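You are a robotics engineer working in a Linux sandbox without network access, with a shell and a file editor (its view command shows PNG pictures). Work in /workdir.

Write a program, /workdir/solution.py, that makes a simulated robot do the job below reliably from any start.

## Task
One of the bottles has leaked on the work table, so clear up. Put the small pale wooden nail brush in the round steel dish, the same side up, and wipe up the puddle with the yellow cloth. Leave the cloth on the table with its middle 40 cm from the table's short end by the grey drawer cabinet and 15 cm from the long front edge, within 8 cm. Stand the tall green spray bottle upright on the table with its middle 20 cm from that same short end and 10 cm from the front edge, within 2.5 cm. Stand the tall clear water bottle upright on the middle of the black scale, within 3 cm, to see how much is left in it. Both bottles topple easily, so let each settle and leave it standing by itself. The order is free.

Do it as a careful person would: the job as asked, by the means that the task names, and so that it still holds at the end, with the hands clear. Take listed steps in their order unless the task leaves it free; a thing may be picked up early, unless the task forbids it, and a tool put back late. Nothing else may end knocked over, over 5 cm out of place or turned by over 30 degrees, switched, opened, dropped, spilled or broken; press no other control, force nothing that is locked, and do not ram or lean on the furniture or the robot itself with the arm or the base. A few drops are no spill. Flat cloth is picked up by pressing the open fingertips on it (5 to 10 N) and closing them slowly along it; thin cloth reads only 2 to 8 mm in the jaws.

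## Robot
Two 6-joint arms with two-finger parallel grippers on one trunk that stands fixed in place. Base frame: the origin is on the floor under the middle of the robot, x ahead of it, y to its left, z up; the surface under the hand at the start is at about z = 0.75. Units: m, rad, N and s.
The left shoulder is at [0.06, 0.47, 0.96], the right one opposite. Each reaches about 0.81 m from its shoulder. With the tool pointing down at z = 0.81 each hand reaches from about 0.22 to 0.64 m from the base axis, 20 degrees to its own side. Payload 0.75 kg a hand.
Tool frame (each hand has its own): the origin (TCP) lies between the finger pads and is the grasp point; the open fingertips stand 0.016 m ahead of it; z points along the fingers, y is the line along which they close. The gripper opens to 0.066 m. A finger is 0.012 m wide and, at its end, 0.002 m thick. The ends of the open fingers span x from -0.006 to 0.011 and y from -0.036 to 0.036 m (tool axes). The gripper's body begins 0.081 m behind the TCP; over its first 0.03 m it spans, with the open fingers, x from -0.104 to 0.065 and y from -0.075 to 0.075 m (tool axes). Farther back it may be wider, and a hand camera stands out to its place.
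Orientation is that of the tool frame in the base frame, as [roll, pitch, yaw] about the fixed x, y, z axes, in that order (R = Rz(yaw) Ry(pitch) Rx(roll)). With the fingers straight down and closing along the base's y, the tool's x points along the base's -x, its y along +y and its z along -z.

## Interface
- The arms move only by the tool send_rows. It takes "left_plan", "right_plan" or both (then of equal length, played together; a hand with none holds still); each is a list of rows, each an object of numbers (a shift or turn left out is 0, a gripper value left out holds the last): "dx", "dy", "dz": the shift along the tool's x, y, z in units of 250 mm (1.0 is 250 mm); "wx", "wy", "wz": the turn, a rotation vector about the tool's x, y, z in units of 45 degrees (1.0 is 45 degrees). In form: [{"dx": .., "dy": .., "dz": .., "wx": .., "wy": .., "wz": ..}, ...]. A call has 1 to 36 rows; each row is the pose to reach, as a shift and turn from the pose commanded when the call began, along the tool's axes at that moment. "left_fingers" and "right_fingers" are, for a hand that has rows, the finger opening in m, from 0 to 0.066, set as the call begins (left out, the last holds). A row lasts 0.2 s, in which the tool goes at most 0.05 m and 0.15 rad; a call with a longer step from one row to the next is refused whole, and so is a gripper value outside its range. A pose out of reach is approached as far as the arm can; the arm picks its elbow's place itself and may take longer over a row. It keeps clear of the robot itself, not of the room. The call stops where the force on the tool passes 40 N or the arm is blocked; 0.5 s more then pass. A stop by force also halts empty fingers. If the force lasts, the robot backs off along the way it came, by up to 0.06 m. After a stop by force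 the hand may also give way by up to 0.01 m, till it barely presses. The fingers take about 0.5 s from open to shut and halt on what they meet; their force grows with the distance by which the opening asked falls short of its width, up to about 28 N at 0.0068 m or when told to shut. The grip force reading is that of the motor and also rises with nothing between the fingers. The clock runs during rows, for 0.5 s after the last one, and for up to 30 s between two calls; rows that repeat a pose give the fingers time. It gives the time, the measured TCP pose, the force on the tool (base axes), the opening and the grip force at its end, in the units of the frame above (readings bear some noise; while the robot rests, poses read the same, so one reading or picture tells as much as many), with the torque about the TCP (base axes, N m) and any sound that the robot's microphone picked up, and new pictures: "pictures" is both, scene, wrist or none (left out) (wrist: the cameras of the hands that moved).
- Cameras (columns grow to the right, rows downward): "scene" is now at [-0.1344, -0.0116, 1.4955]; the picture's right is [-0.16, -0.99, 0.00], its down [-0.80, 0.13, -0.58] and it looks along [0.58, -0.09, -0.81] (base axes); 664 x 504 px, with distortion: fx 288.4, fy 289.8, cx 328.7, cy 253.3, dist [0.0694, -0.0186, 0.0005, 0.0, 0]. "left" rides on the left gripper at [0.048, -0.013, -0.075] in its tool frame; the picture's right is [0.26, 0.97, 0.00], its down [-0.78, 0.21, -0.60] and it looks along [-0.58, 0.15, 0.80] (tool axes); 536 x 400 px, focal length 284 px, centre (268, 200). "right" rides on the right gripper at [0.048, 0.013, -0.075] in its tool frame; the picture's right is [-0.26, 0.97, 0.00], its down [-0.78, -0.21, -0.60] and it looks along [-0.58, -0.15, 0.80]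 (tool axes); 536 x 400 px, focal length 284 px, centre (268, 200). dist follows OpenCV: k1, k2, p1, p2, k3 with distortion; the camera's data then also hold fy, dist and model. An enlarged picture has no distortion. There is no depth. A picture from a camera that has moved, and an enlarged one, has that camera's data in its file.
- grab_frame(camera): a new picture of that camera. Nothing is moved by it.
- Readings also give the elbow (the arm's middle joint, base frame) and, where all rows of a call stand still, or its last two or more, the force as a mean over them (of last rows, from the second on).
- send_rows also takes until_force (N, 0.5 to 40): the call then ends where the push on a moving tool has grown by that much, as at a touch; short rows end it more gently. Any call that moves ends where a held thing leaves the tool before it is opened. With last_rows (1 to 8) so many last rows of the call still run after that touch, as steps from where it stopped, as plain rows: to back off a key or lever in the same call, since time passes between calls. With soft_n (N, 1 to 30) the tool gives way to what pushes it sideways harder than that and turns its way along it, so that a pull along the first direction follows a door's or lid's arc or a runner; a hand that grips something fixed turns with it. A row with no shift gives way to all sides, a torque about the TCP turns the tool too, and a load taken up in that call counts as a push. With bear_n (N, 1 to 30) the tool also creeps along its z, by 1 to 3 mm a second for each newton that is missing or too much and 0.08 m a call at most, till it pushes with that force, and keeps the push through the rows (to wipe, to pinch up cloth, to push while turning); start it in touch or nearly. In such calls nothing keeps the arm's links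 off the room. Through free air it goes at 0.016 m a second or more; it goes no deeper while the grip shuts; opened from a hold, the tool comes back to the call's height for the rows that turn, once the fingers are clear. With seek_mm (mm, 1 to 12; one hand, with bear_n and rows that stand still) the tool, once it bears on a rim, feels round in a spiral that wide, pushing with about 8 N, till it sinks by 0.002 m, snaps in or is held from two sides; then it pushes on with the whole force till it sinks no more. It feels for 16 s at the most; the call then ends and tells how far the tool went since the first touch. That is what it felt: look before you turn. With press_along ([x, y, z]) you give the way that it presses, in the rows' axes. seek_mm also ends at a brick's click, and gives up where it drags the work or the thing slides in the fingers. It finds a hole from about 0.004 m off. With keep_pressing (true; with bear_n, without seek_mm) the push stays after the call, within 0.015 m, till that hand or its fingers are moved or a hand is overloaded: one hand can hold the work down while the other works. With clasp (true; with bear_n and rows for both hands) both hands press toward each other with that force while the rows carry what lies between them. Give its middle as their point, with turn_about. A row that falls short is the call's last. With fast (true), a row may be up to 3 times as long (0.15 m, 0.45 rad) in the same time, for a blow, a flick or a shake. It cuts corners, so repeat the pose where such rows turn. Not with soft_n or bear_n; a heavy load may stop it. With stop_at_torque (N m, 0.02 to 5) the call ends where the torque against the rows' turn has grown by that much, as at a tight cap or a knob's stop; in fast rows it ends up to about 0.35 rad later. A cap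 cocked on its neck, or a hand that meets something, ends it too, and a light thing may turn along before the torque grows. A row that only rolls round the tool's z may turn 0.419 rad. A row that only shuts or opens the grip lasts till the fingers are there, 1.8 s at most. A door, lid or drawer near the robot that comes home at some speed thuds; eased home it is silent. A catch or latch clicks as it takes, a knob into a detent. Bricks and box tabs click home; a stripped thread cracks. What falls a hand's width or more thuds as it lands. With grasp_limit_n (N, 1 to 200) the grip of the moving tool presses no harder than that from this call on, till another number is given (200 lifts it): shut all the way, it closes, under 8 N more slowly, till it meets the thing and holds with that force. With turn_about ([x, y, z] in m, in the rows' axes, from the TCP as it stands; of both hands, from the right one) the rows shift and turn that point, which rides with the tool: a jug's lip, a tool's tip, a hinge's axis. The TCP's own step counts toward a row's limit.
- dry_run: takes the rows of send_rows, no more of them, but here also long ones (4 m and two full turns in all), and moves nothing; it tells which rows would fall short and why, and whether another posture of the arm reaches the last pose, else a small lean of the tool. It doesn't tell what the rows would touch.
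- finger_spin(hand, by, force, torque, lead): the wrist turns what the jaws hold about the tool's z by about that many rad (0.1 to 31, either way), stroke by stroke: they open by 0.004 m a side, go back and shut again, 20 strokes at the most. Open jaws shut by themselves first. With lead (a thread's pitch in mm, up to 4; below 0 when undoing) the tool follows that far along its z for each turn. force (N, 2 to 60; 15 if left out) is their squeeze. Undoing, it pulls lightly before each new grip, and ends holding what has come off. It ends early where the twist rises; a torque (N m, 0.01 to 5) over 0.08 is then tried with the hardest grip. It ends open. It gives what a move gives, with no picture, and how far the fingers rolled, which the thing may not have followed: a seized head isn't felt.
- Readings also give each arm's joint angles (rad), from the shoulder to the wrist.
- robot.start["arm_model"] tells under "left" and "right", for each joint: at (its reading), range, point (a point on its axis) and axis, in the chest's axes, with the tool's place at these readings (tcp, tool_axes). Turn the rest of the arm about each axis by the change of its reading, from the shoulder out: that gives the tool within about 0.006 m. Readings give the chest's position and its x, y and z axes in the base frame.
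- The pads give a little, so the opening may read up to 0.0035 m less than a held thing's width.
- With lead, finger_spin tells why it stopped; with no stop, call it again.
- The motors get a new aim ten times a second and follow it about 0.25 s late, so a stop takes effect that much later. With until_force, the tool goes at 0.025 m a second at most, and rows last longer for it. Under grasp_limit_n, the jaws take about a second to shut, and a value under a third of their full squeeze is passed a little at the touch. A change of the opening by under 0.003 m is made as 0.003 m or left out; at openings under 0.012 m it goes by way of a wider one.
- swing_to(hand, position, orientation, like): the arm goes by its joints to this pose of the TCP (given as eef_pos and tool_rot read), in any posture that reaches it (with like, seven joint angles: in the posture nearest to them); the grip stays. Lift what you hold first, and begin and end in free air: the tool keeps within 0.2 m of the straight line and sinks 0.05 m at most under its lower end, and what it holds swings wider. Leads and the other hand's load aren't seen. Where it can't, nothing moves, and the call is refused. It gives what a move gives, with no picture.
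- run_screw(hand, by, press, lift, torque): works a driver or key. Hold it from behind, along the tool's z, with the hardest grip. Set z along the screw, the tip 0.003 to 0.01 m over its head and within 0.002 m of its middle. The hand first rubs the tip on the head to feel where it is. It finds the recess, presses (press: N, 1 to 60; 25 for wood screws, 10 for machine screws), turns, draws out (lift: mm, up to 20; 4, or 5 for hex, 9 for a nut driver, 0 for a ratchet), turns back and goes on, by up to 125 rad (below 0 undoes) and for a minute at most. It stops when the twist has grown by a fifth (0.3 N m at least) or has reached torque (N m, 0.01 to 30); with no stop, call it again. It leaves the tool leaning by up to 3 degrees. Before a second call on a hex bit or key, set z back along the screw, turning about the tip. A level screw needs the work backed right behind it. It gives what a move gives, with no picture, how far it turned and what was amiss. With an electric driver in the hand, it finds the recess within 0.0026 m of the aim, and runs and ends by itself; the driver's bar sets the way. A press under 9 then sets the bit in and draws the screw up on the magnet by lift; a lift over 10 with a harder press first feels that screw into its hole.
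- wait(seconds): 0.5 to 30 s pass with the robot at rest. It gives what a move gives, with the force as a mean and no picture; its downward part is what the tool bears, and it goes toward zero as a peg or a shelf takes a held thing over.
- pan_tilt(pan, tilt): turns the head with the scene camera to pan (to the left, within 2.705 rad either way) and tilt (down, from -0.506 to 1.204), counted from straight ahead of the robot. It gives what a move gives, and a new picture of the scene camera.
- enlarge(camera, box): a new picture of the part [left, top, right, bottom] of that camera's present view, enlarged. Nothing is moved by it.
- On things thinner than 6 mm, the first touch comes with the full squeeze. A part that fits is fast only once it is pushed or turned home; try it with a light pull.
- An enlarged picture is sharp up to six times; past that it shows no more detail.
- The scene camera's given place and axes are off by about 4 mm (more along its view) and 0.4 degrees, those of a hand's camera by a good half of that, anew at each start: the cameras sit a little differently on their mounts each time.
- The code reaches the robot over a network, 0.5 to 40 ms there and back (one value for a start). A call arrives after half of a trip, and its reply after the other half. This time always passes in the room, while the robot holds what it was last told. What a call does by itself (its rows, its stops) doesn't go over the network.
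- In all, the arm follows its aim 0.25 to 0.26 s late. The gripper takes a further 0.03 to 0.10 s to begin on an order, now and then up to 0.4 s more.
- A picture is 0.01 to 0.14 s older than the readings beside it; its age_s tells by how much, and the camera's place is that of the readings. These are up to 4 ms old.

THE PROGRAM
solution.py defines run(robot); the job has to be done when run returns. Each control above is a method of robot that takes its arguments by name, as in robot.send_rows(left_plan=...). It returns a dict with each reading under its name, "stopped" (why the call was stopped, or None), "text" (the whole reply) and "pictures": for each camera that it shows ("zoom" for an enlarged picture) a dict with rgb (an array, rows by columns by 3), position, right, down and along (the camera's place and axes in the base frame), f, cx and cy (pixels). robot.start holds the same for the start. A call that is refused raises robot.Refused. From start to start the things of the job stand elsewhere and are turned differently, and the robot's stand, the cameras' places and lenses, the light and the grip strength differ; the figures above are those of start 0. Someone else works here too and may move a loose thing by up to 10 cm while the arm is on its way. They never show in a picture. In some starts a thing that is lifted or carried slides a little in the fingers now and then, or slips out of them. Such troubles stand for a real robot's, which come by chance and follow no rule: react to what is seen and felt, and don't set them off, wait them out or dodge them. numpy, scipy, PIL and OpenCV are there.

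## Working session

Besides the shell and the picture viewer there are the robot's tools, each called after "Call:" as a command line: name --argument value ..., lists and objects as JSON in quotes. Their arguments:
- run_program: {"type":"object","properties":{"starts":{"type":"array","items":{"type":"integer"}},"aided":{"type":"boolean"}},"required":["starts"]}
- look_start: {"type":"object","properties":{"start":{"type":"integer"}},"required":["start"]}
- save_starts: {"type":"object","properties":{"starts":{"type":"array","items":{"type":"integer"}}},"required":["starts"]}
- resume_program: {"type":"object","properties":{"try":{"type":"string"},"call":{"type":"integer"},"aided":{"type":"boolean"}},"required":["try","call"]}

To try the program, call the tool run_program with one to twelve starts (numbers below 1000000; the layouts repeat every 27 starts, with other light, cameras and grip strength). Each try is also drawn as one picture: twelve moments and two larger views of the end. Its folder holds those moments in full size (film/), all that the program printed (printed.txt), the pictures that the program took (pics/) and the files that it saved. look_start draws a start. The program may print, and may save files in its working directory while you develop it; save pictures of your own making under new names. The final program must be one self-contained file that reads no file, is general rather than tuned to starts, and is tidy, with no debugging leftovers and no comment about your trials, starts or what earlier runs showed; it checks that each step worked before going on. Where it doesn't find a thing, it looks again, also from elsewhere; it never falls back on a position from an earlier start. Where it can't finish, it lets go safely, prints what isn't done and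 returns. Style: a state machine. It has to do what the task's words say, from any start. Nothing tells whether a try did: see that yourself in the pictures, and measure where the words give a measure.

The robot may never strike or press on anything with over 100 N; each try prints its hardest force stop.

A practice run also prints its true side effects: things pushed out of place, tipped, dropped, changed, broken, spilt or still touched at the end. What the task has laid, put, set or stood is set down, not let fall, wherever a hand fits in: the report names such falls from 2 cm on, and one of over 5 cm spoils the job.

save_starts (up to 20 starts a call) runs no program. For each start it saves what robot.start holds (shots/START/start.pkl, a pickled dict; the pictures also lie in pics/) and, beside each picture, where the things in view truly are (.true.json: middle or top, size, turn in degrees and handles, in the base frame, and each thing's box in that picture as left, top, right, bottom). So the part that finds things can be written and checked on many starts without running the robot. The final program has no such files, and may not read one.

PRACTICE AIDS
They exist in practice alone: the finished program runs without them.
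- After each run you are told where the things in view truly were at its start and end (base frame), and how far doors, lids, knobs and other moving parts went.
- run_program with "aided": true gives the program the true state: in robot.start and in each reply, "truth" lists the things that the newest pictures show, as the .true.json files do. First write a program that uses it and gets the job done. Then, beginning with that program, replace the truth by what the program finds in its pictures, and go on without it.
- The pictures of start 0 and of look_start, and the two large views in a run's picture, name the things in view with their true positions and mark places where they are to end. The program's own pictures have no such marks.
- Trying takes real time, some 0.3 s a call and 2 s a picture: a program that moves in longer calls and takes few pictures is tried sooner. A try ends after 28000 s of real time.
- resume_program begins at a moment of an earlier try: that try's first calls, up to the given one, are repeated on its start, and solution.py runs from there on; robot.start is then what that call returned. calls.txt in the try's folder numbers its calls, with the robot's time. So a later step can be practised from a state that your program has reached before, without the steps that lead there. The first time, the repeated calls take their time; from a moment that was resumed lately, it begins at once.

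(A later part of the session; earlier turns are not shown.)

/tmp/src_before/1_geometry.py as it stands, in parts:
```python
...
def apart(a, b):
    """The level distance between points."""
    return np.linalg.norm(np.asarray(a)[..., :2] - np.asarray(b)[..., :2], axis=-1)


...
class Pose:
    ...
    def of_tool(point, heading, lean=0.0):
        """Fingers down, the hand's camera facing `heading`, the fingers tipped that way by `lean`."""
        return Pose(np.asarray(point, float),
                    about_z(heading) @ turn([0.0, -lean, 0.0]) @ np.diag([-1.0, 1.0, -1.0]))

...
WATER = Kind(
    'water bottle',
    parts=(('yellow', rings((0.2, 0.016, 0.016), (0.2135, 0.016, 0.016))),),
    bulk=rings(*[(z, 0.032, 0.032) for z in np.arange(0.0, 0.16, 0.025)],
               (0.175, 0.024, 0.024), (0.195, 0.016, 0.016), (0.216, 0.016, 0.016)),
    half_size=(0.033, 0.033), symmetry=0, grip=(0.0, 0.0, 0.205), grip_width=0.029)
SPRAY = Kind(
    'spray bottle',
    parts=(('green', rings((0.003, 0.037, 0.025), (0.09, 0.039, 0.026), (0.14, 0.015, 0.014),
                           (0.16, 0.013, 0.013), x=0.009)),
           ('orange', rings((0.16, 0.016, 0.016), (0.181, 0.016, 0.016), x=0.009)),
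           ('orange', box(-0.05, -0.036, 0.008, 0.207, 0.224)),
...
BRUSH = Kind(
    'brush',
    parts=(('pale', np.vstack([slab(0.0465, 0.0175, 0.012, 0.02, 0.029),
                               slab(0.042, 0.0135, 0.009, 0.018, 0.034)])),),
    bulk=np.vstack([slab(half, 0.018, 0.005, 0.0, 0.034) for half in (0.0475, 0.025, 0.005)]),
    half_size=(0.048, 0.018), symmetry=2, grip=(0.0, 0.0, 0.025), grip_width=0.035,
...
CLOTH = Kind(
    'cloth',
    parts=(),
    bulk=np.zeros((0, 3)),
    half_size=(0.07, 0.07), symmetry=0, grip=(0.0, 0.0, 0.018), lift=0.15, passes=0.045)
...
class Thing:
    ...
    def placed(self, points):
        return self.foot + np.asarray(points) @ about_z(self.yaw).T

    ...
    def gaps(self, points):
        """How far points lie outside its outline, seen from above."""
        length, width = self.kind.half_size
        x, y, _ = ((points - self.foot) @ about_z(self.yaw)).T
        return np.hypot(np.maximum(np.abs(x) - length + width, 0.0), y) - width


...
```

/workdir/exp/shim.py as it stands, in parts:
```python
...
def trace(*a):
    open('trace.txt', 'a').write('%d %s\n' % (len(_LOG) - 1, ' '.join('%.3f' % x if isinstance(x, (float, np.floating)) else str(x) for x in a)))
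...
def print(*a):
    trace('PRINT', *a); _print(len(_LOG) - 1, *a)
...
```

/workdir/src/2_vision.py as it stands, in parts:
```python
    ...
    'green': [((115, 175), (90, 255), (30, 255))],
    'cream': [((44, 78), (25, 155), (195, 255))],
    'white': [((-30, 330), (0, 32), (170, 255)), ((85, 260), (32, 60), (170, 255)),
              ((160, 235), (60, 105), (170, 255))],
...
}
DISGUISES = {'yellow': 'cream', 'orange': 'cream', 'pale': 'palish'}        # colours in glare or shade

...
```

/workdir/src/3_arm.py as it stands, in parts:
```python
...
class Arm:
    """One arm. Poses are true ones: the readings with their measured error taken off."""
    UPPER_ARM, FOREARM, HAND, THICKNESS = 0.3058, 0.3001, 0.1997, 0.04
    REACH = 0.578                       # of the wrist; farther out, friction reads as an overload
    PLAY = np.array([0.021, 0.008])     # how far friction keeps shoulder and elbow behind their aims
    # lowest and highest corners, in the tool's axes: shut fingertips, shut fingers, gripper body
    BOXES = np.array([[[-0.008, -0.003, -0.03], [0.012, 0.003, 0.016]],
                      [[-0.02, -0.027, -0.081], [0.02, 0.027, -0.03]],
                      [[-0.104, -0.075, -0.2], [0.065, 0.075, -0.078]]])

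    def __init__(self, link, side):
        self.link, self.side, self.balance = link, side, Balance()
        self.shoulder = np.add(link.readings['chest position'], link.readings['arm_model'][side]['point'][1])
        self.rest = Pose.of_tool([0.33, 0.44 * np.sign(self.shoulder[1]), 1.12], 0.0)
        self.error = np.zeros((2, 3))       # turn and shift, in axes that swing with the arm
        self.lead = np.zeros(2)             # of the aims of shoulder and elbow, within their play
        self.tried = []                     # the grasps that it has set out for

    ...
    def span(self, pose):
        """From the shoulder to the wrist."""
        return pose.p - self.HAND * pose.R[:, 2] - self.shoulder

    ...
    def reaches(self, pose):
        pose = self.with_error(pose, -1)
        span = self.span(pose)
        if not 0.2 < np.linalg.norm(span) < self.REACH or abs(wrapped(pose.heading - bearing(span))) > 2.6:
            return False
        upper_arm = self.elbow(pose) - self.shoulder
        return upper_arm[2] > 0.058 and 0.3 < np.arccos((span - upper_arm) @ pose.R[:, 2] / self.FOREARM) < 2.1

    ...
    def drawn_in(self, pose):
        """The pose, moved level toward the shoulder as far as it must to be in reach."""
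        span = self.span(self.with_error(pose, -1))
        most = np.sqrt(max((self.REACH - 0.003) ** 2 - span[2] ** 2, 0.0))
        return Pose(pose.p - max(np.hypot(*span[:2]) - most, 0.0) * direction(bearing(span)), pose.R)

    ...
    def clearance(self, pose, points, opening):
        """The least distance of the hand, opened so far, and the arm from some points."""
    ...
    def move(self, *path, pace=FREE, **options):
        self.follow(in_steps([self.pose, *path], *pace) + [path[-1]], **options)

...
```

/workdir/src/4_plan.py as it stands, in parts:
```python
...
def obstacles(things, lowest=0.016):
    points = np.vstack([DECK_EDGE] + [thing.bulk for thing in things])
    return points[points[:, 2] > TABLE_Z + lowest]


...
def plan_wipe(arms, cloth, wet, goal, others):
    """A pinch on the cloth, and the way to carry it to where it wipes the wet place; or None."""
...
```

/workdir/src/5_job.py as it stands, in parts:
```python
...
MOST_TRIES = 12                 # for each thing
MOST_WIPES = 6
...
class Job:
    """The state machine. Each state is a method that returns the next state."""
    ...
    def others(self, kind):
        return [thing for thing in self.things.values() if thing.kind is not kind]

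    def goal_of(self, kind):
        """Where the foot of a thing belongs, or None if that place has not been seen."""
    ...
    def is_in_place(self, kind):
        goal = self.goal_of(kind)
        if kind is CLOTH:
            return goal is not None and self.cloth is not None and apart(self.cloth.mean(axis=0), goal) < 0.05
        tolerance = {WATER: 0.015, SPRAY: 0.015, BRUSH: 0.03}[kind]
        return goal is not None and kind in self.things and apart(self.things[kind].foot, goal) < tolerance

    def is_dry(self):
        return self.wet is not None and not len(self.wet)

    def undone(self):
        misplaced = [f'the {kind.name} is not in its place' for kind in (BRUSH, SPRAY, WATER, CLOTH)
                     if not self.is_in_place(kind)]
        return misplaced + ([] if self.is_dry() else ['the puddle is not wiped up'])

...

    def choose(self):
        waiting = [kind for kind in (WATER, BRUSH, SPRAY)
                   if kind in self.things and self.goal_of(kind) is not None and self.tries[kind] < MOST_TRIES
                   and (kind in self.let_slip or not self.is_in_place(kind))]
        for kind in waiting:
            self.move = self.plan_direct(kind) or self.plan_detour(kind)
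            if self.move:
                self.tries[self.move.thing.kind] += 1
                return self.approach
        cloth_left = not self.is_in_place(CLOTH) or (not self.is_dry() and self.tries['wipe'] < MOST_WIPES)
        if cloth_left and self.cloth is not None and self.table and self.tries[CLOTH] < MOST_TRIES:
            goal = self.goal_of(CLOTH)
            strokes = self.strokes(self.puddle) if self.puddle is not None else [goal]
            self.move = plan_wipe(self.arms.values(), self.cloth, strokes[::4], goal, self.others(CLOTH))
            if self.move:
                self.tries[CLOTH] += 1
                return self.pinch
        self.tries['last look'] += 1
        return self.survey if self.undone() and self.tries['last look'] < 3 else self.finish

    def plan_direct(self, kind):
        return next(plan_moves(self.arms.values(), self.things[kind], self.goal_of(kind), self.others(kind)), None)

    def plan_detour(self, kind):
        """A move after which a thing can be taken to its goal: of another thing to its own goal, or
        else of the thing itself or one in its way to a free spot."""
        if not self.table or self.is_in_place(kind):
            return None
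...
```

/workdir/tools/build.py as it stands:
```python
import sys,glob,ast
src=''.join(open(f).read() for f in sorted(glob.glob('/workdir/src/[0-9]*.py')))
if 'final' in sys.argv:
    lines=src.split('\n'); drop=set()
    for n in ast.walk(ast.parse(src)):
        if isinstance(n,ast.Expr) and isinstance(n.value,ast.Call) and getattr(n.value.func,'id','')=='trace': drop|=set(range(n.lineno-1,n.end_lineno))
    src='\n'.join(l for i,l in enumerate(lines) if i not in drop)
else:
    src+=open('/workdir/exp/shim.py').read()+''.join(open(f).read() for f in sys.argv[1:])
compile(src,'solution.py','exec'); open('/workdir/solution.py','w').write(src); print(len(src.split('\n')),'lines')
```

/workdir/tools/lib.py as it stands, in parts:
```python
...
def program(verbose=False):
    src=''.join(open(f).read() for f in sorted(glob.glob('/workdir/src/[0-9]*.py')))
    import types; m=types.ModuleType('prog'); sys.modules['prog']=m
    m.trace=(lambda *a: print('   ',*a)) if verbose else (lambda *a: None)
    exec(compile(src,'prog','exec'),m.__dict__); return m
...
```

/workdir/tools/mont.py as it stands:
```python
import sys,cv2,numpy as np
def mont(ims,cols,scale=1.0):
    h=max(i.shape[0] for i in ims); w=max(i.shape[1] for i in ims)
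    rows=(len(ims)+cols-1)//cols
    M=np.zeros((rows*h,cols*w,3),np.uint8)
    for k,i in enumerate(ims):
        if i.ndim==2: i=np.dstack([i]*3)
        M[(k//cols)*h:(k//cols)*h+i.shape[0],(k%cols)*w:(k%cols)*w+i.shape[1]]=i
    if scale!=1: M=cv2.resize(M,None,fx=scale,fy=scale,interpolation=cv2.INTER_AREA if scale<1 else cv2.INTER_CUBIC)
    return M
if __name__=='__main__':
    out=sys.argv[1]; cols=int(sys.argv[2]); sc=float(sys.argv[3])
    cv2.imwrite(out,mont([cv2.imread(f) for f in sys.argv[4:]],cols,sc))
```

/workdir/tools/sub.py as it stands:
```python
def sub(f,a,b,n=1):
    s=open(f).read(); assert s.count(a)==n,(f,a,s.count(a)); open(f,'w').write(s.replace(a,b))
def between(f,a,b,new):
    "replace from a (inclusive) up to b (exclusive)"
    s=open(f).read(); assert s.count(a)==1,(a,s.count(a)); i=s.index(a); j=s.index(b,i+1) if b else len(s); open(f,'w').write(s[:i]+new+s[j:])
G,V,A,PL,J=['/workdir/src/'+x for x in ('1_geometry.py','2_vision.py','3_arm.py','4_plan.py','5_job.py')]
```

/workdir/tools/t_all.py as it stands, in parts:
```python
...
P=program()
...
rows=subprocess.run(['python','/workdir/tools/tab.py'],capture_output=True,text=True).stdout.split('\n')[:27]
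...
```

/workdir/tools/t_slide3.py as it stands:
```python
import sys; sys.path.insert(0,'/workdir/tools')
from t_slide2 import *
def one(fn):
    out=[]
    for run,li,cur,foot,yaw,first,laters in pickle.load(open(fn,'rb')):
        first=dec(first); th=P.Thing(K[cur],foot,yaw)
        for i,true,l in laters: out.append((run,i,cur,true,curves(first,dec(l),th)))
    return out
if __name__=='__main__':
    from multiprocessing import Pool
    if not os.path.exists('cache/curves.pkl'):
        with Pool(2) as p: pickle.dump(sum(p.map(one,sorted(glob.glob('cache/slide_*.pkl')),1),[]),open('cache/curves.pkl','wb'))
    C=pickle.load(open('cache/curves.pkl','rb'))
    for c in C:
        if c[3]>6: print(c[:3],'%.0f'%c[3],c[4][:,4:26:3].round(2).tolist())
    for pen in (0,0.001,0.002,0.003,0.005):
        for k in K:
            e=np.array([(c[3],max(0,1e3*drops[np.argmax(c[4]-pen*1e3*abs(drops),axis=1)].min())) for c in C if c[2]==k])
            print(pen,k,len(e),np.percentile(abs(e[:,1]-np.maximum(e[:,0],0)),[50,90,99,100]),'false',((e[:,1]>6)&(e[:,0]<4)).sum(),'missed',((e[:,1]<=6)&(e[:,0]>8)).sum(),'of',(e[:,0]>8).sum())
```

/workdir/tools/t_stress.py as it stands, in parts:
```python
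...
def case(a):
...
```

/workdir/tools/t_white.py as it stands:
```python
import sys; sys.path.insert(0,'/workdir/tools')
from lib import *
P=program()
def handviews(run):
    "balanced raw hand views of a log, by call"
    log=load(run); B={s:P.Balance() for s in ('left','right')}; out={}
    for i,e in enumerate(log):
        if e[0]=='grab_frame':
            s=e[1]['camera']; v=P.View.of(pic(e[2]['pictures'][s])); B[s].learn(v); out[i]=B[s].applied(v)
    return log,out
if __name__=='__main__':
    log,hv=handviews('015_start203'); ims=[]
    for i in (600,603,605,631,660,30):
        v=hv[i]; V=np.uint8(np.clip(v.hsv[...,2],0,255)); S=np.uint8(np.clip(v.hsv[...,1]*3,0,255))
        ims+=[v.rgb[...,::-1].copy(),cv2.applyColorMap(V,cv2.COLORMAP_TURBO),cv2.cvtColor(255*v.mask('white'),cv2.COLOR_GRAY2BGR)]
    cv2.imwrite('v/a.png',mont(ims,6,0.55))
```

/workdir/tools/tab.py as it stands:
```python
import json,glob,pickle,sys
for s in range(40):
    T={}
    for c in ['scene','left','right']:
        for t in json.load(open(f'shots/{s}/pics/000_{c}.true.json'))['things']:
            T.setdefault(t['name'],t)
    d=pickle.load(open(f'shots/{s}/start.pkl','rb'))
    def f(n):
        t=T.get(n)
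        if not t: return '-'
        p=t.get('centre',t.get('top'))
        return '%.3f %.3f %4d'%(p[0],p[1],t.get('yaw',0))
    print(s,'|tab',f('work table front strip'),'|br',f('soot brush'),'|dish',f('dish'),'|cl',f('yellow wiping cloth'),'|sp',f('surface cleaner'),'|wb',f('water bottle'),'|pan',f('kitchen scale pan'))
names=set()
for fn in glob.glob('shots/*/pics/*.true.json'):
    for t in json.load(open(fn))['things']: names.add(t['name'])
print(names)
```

View /workdir/v/a.png

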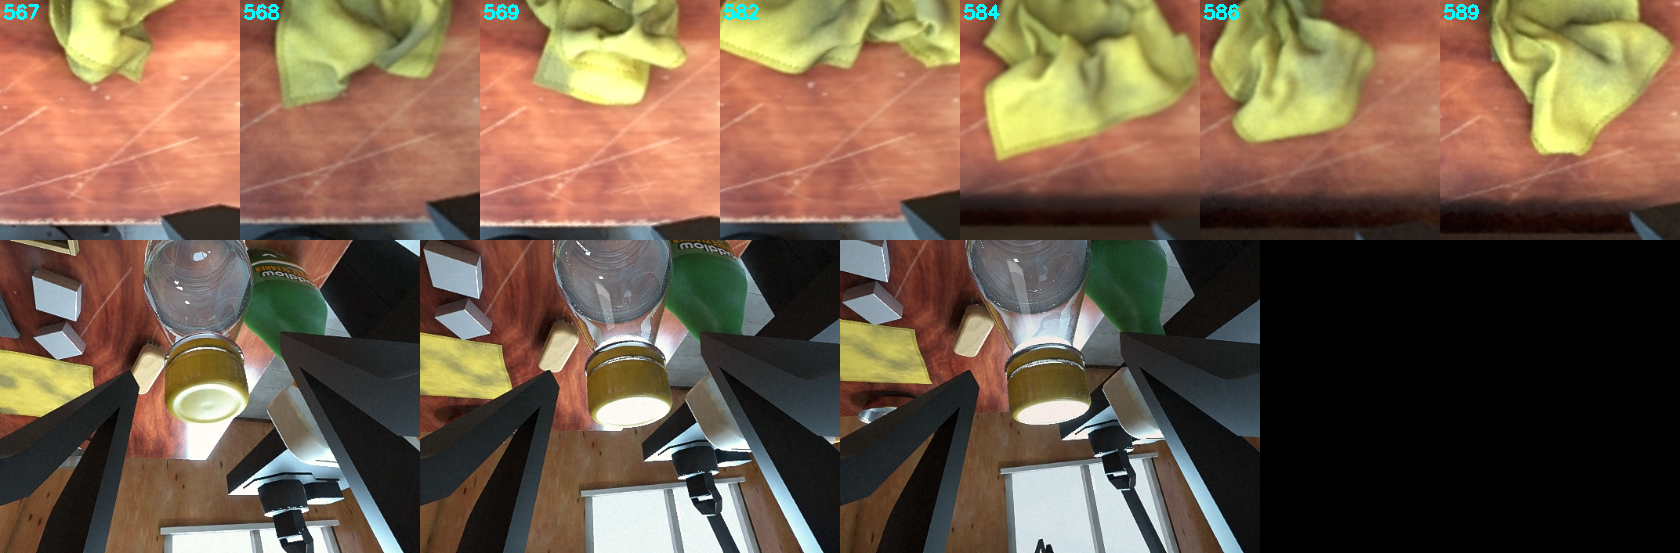

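```bash
cd /workdir && cat tools/cache_close.py tools/t_fit.py | head -70; python - <<'E'
import sys; sys.path.insert(0,'tools')
from t_white import *
log,hv=handviews('025_start568')
for i,(x,y) in ((23,(262,160)),(46,(265,170)),(65,(268,172))):
    h=hv[i].hsv; print(i,np.percentile(h[y-12:y+12,x-35:x+35].reshape(-1,3),[5,50,95],axis=0).round().tolist(), 'top',np.percentile(h[212:226,255:290].reshape(-1,3),[5,50,95],axis=0).round().tolist())
E
```

```text
# caches the located close looks of the logs, with the truth in the chart's frame
import sys,os; sys.path.insert(0,'/workdir/tools')
from t_white import *
KN={'spray':(P.SPRAY,'surface cleaner'),'water':(P.WATER,'water bottle'),'brush':(P.BRUSH,'soot brush')}
def cases(run):
    fn=f'/workdir/exp/close/{run}.pkl'
    if os.path.exists(fn): return
    log,hv=handviews(run); lines=[l.replace('[',' ').replace(']',' ').split() for l in open(f'runs/{run}/trace.txt')]
    hs=heads(log); surveys=[s for s in [next((h for h in hs if h>int(l[0])),None) for l in lines if l[1:3]==['state','survey']] if s]
    out=[]; charts={}
    class R: Refused=Exception; start=log[0][2]
    link=P.Link(R)
    for l in lines:
        i=int(l[0])
        if l[1]=='move': cur=l[2]; gp=np.array([x for x in l if x.replace('.','').replace('-','').isdigit()][1:4],float)
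        if l[1]=='look': err=np.array(l[4:10],float); side=l[2]
        if l[1] in('refit','last'):
            s=max(s for s in surveys if s<i)
            if s not in charts: charts={s:head(P,log,s)}
            for j in range(i,0,-1):
                if side+'_eef_pos' in log[j][2]: link.readings.update(log[j][2]); break
            arm=P.Arm(link,side); arm.error=np.array([np.radians(err[:3]),err[3:]/1e3]); raw=hv[i]; read,pose=arm.reading,arm.pose
            rot=pose.R@read.R.T; v=raw.moved(rot,pose.p+rot@(raw.position-read.p)-raw.position)
            loc=P.locate_camera(v,charts[s]); v=loc or v
            k,n=KN[cur]; T=truth(log,i)[n]; c=np.array([*T['centre'][:2],T['foot_top_z'][0]]); yaw=np.radians(T['yaw']) if k.symmetry else 0.
            if P.apart(c,gp)>0.035: continue
            out.append(dict(run=run,i=i,kind=cur,tag=l[1],located=loc is not None,view=(v.rgb,v.position,v.axes,v.focal,v.centre),c=c,yaw=yaw,tool=pose.p))
    pickle.dump(out,open(fn,'wb'))
if __name__=='__main__':
    from multiprocessing import Pool
    os.makedirs('/workdir/exp/close',exist_ok=True)
    runs=sorted(r for r in os.listdir('runs') if (r[:3] in sys.argv[1:] or r in sys.argv[1:]) and r!='014_start23' and os.path.exists(f'runs/{r}/log.pkl'))
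    with Pool(2,maxtasksperchild=1) as p: p.map(cases,runs,1)
import sys; sys.path.insert(0,'/workdir/tools')
from t_close import *
np.set_printoptions(precision=2,suppress=True,linewidth=200)
PULL=int(sys.argv[1]) if len(sys.argv)>1 else 1
def cases(fn):
    out=[]; G={}
    for c in each(fn):
        k=K[c['kind']]; v=c['v']; sc,t=P.fitted(v,P.Thing(k,c['c'],c['yaw']),PULL)
        es=[]
        for d in ((0.006,0.002,0),(-0.006,-0.002,0)):
            s2,t2=P.fitted(v,P.Thing(k,t.foot+P.about_z(c['yaw'])@d,t.yaw),PULL); es.append(t2.foot-c['c'])
        G.setdefault((c['kind'],*np.round(c['c'][:2]/0.08)),[]).append((c,sc,es,t.yaw-c['yaw']))
    for g in G.values():
        m=np.median([e for _,_,es,_ in g for e in es],axis=0)
        for c,sc,es,dy in g: out.append((c['run'],c['i'],c['kind'],c['tag'],sc,max(P.apart(e,m) for e in es)*1e3,abs(np.degrees(dy))))
    return out
if __name__=='__main__':
    from multiprocessing import Pool
    with Pool(2) as p: C=sum(p.map(cases,FILES,1),[])
    R={}
    for c in C:
        R.setdefault(c[2:4],[]).append(c[4:])
        if c[4]<0.5 or c[5]>7: print(c[:4],'%.2f %.1f %.1f'%c[4:])
    for k in sorted(R):
        x=np.array(R[k]); print(k,len(x),'score',np.percentile(x[:,0],[0,10,50]),'pos',np.percentile(x[:,1],[50,90,97,100]),'yaw',np.percentile(x[:,2],[50,90,100]))
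23 [[45.0, 140.0, 95.0], [48.0, 192.0, 110.0], [50.0, 202.0, 125.0]] top [[112.0, 19.0, 217.0], [163.0, 27.0, 245.0], [193.0, 35.0, 254.0]]
46 [[44.0, 137.0, 92.0], [47.0, 175.0, 114.0], [50.0, 194.0, 128.0]] top [[0.0, 0.0, 255.0], [0.0, 0.0, 255.0], [180.0, 0.0, 255.0]]
65 [[43.0, 121.0, 82.0], [48.0, 160.0, 100.0], [52.0, 178.0, 110.0]] top [[180.0, 2.0, 255.0], [180.0, 5.0, 255.0], [183.0, 7.0, 255.0]]
```

```bash
cd /workdir && python tools/cache_close.py 023 024 025 && (time python tools/t_fit.py) 2>&1 | cut -c1-170 > v/fit_before.txt; python - <<'E'
import sys; sys.path.insert(0,'tools')
from sub import *
sub(V,"    'cream': [((44, 78), (25, 155), (195, 255))],\n","    'sallow': [((44, 78), (25, 155), (195, 255)), ((42, 57), (120, 255), (70, 150))],\n")
sub(V,"DISGUISES = {'yellow': 'cream', 'orange': 'cream', 'pale': 'palish'}        # colours in glare or shade","DISGUISES = {'yellow': 'sallow', 'orange': 'sallow', 'pale': 'palish'}      # colours in glare or shade")
E
python tools/t_fit.py | cut -c1-170 > v/fit_after.txt; echo BEFORE; grep -E "water|^\('(spray|brush)" v/fit_before.txt; grep -c spray v/fit_before.txt; echo AFTER; grep -E "water|^\('(spray|brush)" v/fit_after.txt; grep -c spray v/fit_after.txt
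```

```text
BEFORE
('015_start203', 134, 'water', 'refit') 0.70 8.4 0.0
('021_start541', 17, 'water', 'refit') 0.43 5.9 0.0
('025_start568', 16, 'water', 'refit') 0.48 1.6 0.0
('025_start568', 20, 'water', 'refit') 0.46 1.2 0.0
('025_start568', 23, 'water', 'last') 0.15 4.1 0.0
('025_start568', 38, 'water', 'refit') 0.28 4.1 0.0
('025_start568', 40, 'water', 'refit') 0.34 0.3 0.0
('025_start568', 46, 'water', 'last') 0.10 4.4 0.0
('025_start568', 61, 'water', 'refit') 0.24 4.2 0.0
('025_start568', 63, 'water', 'refit') 0.26 2.1 0.0
('025_start568', 65, 'water', 'last') 0.10 10.5 0.0
('brush', 'last') 68 score [0.66 0.77 0.88] pos [ 0.59  5.39 15.88 23.52] yaw [0.56 1.53 2.59]
('brush', 'refit') 159 score [0.52 0.79 0.91] pos [ 0.62  2.02  9.67 19.76] yaw [0.51 1.62 3.44]
('spray', 'last') 112 score [0.55 0.66 0.72] pos [1.48 5.23 7.24 9.06] yaw [ 0.85  6.55 11.75]
('spray', 'refit') 252 score [0.53 0.67 0.73] pos [0.62 1.81 4.08 6.46] yaw [0.56 1.62 3.89]
('water', 'last') 75 score [0.1  0.83 0.89] pos [ 0.72  2.09  4.63 10.53] yaw [0. 0. 0.]
('water', 'refit') 163 score [0.24 0.83 0.88] pos [0.52 1.29 3.98 8.44] yaw [0. 0. 0.]
7
AFTER
('025_start568', 23, 'water', 'last') 0.36 0.3 0.0
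('025_start568', 38, 'water', 'refit') 0.37 0.9 0.0
('025_start568', 40, 'water', 'refit') 0.46 0.4 0.0
('025_start568', 46, 'water', 'last') 0.38 0.9 0.0
('025_start568', 61, 'water', 'refit') 0.35 1.4 0.0
('025_start568', 63, 'water', 'refit') 0.40 0.6 0.0
('025_start568', 65, 'water', 'last') 0.40 3.0 0.0
('brush', 'last') 68 score [0.66 0.77 0.88] pos [ 0.59  5.39 15.88 23.52] yaw [0.56 1.53 2.59]
('brush', 'refit') 159 score [0.52 0.79 0.91] pos [ 0.62  2.02  9.67 19.76] yaw [0.51 1.62 3.44]
('spray', 'last') 112 score [0.55 0.66 0.72] pos [1.49 5.59 7.13 8.58] yaw [ 0.83  6.56 11.3 ]
('spray', 'refit') 252 score [0.53 0.67 0.73] pos [0.63 1.81 4.08 7.  ] yaw [0.57 1.62 3.38]
('water', 'last') 75 score [0.36 0.83 0.89] pos [0.64 1.69 3.08 6.61] yaw [0. 0. 0.]
('water', 'refit') 163 score [0.35 0.83 0.88] pos [0.56 1.1  1.61 5.45] yaw [0. 0. 0.]
6
```

```bash
cd /workdir && python tools/cache_slide.py 024 025 && rm cache/curves.pkl && python tools/t_slide3.py | grep -E "^0.003"; (time python tools/t_stress.py 10 14) 2>&1 | grep -E "LEFT|FINISH|real|Error|error" ; python tools/build.py final && awk 'length>120{print FILENAME": "FNR": "length}' solution.py; grep -c trace solution.py; cp solution.py exp/final_a.py
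```

```text
0.003 spray 726 [ 0.2  1.6  3.1 13.1] false 1 missed 0 of 7
0.003 water 372 [0.4  1.4  4.56 5.7 ] false 0 missed 0 of 4
0.003 brush 556 [0.   1.2  3.55 5.9 ] false 1 missed 0 of 4
1 13  | wa r c1.0 | sp l c1.3 | cl l c0.0 LEFT:brush 7s
13 12  | wa r c0.3 | br l c1.2 | cl l c0.0 LEFT:spray bottle 20s
real	1m55.661s
1454 lines
0
```

```bash
cd /workdir && cat tools/t_all.py | head -30; cat > tools/t_case.py <<'E'
import sys; sys.path.insert(0,'/workdir/tools')
import t_stress
from t_stress import *
np.set_printoptions(precision=3,suppress=True)
orig=P.Job.choose
def choose(J):
    st=orig(J); t_stress.LAST=J; return st
P.Job.choose=choose
for lay,seed in ((1,13),(13,12)):
    for reach in (0.578,0.586,0.594):
        P.Arm.REACH=reach; print(reach,case((rows[lay],seed)))
        J=t_stress.LAST
        if reach==0.578:
            print({t.kind.name:(t.foot,round(t.yaw,2)) for t in J.things.values()}); print({s:(np.degrees(a.error[0]),a.error[1]*1e3) for s,a in J.arms.items()})
E
python tools/t_case.py
```

```text
# plan every layout from the true places
import sys,time,glob,json,pickle; sys.path.insert(0,'/workdir/tools')
from lib import *
import subprocess,re
P=program()
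class R: Refused=Exception
log=load('014_start23'); R.start=log[0][2]
rows=subprocess.run(['python','/workdir/tools/tab.py'],capture_output=True,text=True).stdout.split('\n')[:27]
def fake_spots(J,d):
    def f(chart,table,puddle):
        g=P.COARSE.plane()[::12,::12].reshape(-1,3)
        ok=(g[:,0]>0.29+d[0])&(g[:,0]<0.455+d[0])&(g[:,1]<0.37+d[1])&(g[:,1]>-0.2+d[1])
        for t in J.things.values(): ok&=t.gaps(g)>0.05
        return [(s,30*max(0.055-P.apart(s,puddle).min(initial=1.),0.)) for s in g[ok]]
    return f
def job(row):
    f={w.split()[0]:np.array(w.split()[1:],float) for w in row.split('|')[2:]}
    J=P.Job(R); d=f['wb'][:2]-[0.39,-0.18]
    T=lambda k,v,yaw=None:P.Thing(k,np.r_[v[:2],0.75],np.radians(v[2]) if yaw is None else yaw)
    J.things={P.BRUSH:T(P.BRUSH,f['br']),P.DISH:T(P.DISH,f['dish']),P.SPRAY:T(P.SPRAY,f['sp']),P.WATER:T(P.WATER,f['wb'],0.),P.SCALE:T(P.SCALE,f['pan']-[0.018,0,0],0.)}
    J.table=P.Table(np.r_[d+[0.22,0.42],0.75],0.)
    g=P.COARSE.plane().reshape(-1,3); J.cloth=g[(abs(g[:,:2]-f['cl'][:2])<0.088).all(1)]
    J.puddle=J.wet=g[P.apart(g,d+[0.29,0.02])<0.035]
    P.free_spots=fake_spots(J,d); return J
def play(J):
    s=''
    for i in range(8):
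        t0=time.time(); st=J.choose(); m=J.move
        if st==J.finish: s+=' FINISH'; break
        ln=np.arcsin(m.grasp.R[:,2]@P.direction(m.grasp.heading))
0.578 ('1', 13, ' | wa r c1.0 | sp l c1.3 | cl l c0.0 LEFT:brush', 6.38512659072876)
{'brush': (array([0.5  , 0.064, 0.75 ]), np.float64(1.01)), 'dish': (array([0.649, 0.424, 0.75 ]), np.float64(1.29)), 'spray bottle': (array([0.37 , 0.318, 0.75 ]), np.float64(0.01)), 'water bottle': (array([ 0.432, -0.246,  0.768]), np.float64(-0.91)), 'scale': (array([ 0.413, -0.244,  0.75 ]), 0.0)}
{'left': (array([-2.994, -0.234,  5.104]), array([ 4.112, -7.073,  6.704])), 'right': (array([-1.945,  0.544,  2.205]), array([2.091, 0.949, 1.465]))}
0.586 ('1', 13, ' | wa r c0.8 | sp l c1.3 | br r c1.4 *(0.36 -0.05 y0.4 wet68) | br l c0.8 | cl l c0.0', 11.979863166809082)
0.594 ('1', 13, ' | wa r c0.5 | br l c1.7 | sp l c1.3 | cl l c0.0', 0.6272852420806885)
0.578 ('13', 12, ' | wa r c0.3 | br l c1.2 | cl l c0.0 LEFT:spray bottle', 19.61509943008423)
{'brush': (array([0.536, 0.403, 0.764]), np.float64(2.28)), 'dish': (array([0.541, 0.398, 0.75 ]), np.float64(-1.55)), 'spray bottle': (array([0.477, 0.038, 0.75 ]), np.float64(0.0)), 'water bottle': (array([ 0.43 , -0.235,  0.768]), np.float64(-0.01)), 'scale': (array([ 0.406, -0.243,  0.75 ]), 0.0)}
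{'left': (array([ 1.148, -2.184,  0.112]), array([-4.475, -7.714, -2.641])), 'right': (array([-1.712,  0.107,  0.526]), array([-4.863, -2.807,  3.717]))}
0.586 ('13', 12, ' | wa r c0.3 | br l c1.2 | sp l c1.0 | cl l c0.0', 0.5578491687774658)
0.594 ('13', 12, ' | wa r c0.3 | br l c1.2 | sp l c1.0 | cl l c0.0', 0.5558066368103027)
```

```bash
cd /workdir && python - <<'E'
import sys; sys.path.insert(0,'tools')
from sub import *
sub(A,"    REACH = 0.578                       # of the wrist; farther out, friction reads as an overload\n","    REACHES = (0.578, 0.586, 0.594)     # of the wrist; the farther out, the likelier friction reads as an overload\n")
sub(A,"        self.error = np.zeros((2, 3))       # turn","        self.reach = self.REACHES[0]        # how far it may stretch for the move under way\n        self.error = np.zeros((2, 3))       # turn")
sub(A,"self.REACH or","self.reach or")
sub(A,"(self.REACH - 0.003)","(self.reach - 0.003)")
between(J,"    def choose(self):","    def plan_direct(",'''    def choose(self):
        """Takes up the next move: the cloth's comes last, and the arms stretch no more than they must."""
        for plan, reach in product((self.plan_tidying, self.plan_wiping), Arm.REACHES):
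            for arm in self.arms.values():
                arm.reach = reach
            self.move = plan()
            if self.move:
                self.tries[self.move.thing.kind] += 1
                return self.pinch if self.move.thing.kind is CLOTH else self.approach
        self.tries['last look'] += 1
        return self.survey if self.undone() and self.tries['last look'] < 3 else self.finish

    def plan_wiping(self):
        left = not self.is_in_place(CLOTH) or (not self.is_dry() and self.tries['wipe'] < MOST_WIPES)
        if not left or self.cloth is None or not self.table or self.tries[CLOTH] >= MOST_TRIES:
            return None
        goal = self.goal_of(CLOTH)
        strokes = self.strokes(self.puddle) if self.puddle is not None else [goal]
        return plan_wipe(self.arms.values(), self.cloth, strokes[::4], goal, self.others(CLOTH))

    def plan_tidying(self):
        waiting = [kind for kind in (WATER, BRUSH, SPRAY)
                   if kind in self.things and self.goal_of(kind) is not None and self.tries[kind] < MOST_TRIES
                   and (kind in self.let_slip or not self.is_in_place(kind))]
        return next(filter(None, (self.plan_direct(kind) or self.plan_detour(kind) for kind in waiting)), None)

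''')
E
grep -n "REACH" src/*.py | cut -c1-140; (time python tools/t_stress.py 10 20) 2>&1 | grep -E "LEFT|FINISH|real|Error|error| [0-9]{2,}s$" | cut -c1-220
```

```text
src/3_arm.py:48:    REACHES = (0.578, 0.586, 0.594)     # of the wrist; the farther out, the likelier friction reads as an overload
src/3_arm.py:59:        self.reach = self.REACHES[0]        # how far it may stretch for the move under way
src/5_job.py:162:        for plan, reach in product((self.plan_tidying, self.plan_wiping), Arm.REACHES):
1 11  | wa r c1.0 | sp r c1.2 *(0.34 -0.05 y1.5 wet52) | sp l c0.4 | br r c1.1 *(0.34 -0.08 y0.3 wet72) | br l c0.8 | cl l c0.0 13s
1 13  | wa r c1.0 | sp l c1.3 | br r c1.4 *(0.36 -0.05 y0.4 wet68) | br l c0.8 | cl l c0.0 15s
12 19  | wa r c0.0 | sp r c1.2 *(0.39 -0.00 y1.5 wet66) | sp l c0.3 | cl l c0.0 LEFT:brush 50s
13 12  | wa r c0.3 | br l c1.2 | sp l c1.0 | cl l c0.0 19s
18 10  | wa r c0.0 | sp l c0.5 *(0.39 -0.03 y-0.6 wet73) | br l c0.1 | sp l c0.4 | cl l c0.0 21s
18 12  | wa r c0.0 | sp l c0.5 *(0.39 -0.03 y-0.6 wet73) | br l c0.1 | sp l c0.4 | cl l c0.0 21s
18 14  | wa r c0.0 | sp l c0.5 *(0.39 -0.03 y-0.6 wet73) | br l c0.1 | sp l c0.4 | cl l c0.0 19s
18 16  | wa r c0.0 | sp l c0.5 *(0.39 -0.03 y-0.6 wet73) | br l c0.1 | sp l c0.4 | cl l c0.0 22s
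18 18  | wa r c0.0 | sp l c0.5 *(0.39 -0.03 y-0.6 wet73) | br l c0.1 | sp l c0.4 | cl l c0.0 18s
21 13  | wa r c0.1 | sp r c0.5 *(0.32 -0.07 y1.5 wet61) | sp l c0.7 | br r c0.7 *(0.39 0.07 y-2.4 wet76) | br l c0.8 | cl l c0.0 13s
21 15  | wa r c0.1 | sp r c0.3 *(0.41 -0.19 y0.0 wet210) | br l c1.2 | sp r c0.3 *(0.32 -0.07 y1.5 wet61) | sp l c0.7 | cl l c0.0 13s
real	4m33.154s
```

```bash
cd /workdir && python - <<'E'
import sys; sys.path.insert(0,'/workdir/tools')
import t_stress
from t_stress import *
np.set_printoptions(precision=3,suppress=True)
def choose(J):
    print({t.kind.name:(t.foot,round(t.yaw,2)) for t in J.things.values()})
    b=J.things[P.BRUSH]
    for arm in J.arms.values():
        arm.reach=0.594
        for h in (b.yaw,b.yaw+np.pi):
            print(arm.side,round(h,2),[(l,arm.reaches(g),round(np.linalg.norm(arm.span(g)),3),round(arm.clearance(g,P.obstacles([J.things[P.DISH]]),0.056),3)) for l in P.LEANS for g in [P.Pose.of_tool(b.placed(P.BRUSH.grip),h,l)] if np.linalg.norm(arm.span(g))<0.6][:3])
    return J.finish
P.Job.choose=choose; case((rows[12],19)); print(rows[12])
E
```

```text
{'brush': (array([0.372, 0.317, 0.75 ]), np.float64(2.56)), 'dish': (array([0.421, 0.414, 0.75 ]), np.float64(-3.12)), 'spray bottle': (array([ 0.413, -0.038,  0.75 ]), np.float64(0.0)), 'water bottle': (array([ 0.389, -0.123,  0.75 ]), 0.0), 'scale': (array([ 0.359, -0.283,  0.75 ]), 0.0)}
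left 2.56 [(0.0, False, np.float64(0.348), np.float64(0.005)), (0.15, False, np.float64(0.377), np.float64(0.005)), (-0.15, False, np.float64(0.318), np.float64(0.004))]
left 5.7 [(0.0, np.True_, np.float64(0.348), np.float64(0.003)), (0.15, np.True_, np.float64(0.318), np.float64(0.002)), (-0.15, np.True_, np.float64(0.377), np.float64(0.005))]
right 2.56 []
right 5.7 []
12 |tab 0.350 -0.090  -90 |br 0.445 0.260  169 |dish 0.422 0.407 -179 |cl 0.598 0.178    0 |sp 0.414 -0.045    0 |wb 0.390 -0.130  -90 |pan 0.378 -0.290  -90
```

```bash
cd /workdir && python - <<'E'
import sys,re; sys.path.insert(0,'tools')
from lib import *
P=program()
nums=lambda s:[np.array(x.split(),float) for x in re.findall(r'\[([-\d. e]+)\]',s)]
n=0
for fn in sorted(glob.glob('runs/01[4-9]*/trace.txt')+glob.glob('runs/02*/trace.txt')):
    T={};state=None;moved={};n+=1
    for l in open(fn):
        w=l.split()
        if w[1]=='state':
            state=w[2]
            if state in('grasp','finish'):
                for k,p0 in moved.items():
                    p,yaw=T[k]
                    if P.apart(p,p0)>0.02:
                        b=P.Thing(P.BRUSH,p,np.radians(yaw)); d=T.get('dish')
                        print(fn[5:17],k,p0[:2],p[:2],'%.0f mm'%(1e3*P.apart(p,p0)),'gap to dish %.0f spray %.0f'%(1e3*(b.gaps(d[0][None])[0]-0.075),1e3*(b.gaps(T['surface cleaner'][0][None])[0]-0.03)))
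                moved={}
        if w[1]=='TRUTH':
            k=l.split('TRUTH ')[1].split(' [')[0]; p=nums(l)[0]; yaw=l.split(']')[1].split()[0]
            if k in T and state in('approach','survey','choose') and k!='yellow wiping cloth': moved.setdefault(k,T[k][0])
            T[k]=(p,float(yaw) if yaw!='None' else 0)
print(n,'runs')
E
```

```text
015_start202 soot brush [0.493 0.151] [0.487 0.097] 54 mm gap to dish 198 spray 171
019_start30/ soot brush [0.425 0.109] [0.411 0.185] 77 mm gap to dish 144 spray 281
019_start310 soot brush [0.493 0.151] [0.443 0.193] 65 mm gap to dish 129 spray 71
021_start542 soot brush [0.442 0.144] [0.347 0.122] 98 mm gap to dish 259 spray 151
021_start547 soot brush [0.346 0.21 ] [0.356 0.133] 78 mm gap to dish 213 spray 37
022_start548 soot brush [0.349 0.183] [0.283 0.192] 67 mm gap to dish 182 spray 258
022_start549 soot brush [0.355 0.178] [0.324 0.089] 94 mm gap to dish 279 spray 45
024_start558 soot brush [0.408 0.205] [0.402 0.265] 60 mm gap to dish 40 spray 187
025_start568 soot brush [0.473 0.116] [0.509 0.053] 73 mm gap to dish 276 spray 129
025_start569 soot brush [0.442 0.144] [0.371 0.12 ] 75 mm gap to dish 244 spray 135
65 runs
```

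```bash
cd /workdir && python tools/build.py final && awk 'length>120{print FILENAME": "FNR": "length}' solution.py; grep -c trace solution.py; cp solution.py exp/final_a.py; md5sum solution.py
```

```text
1461 lines
0
246a8baf80e22104f8f2340e0655219c  solution.py
```

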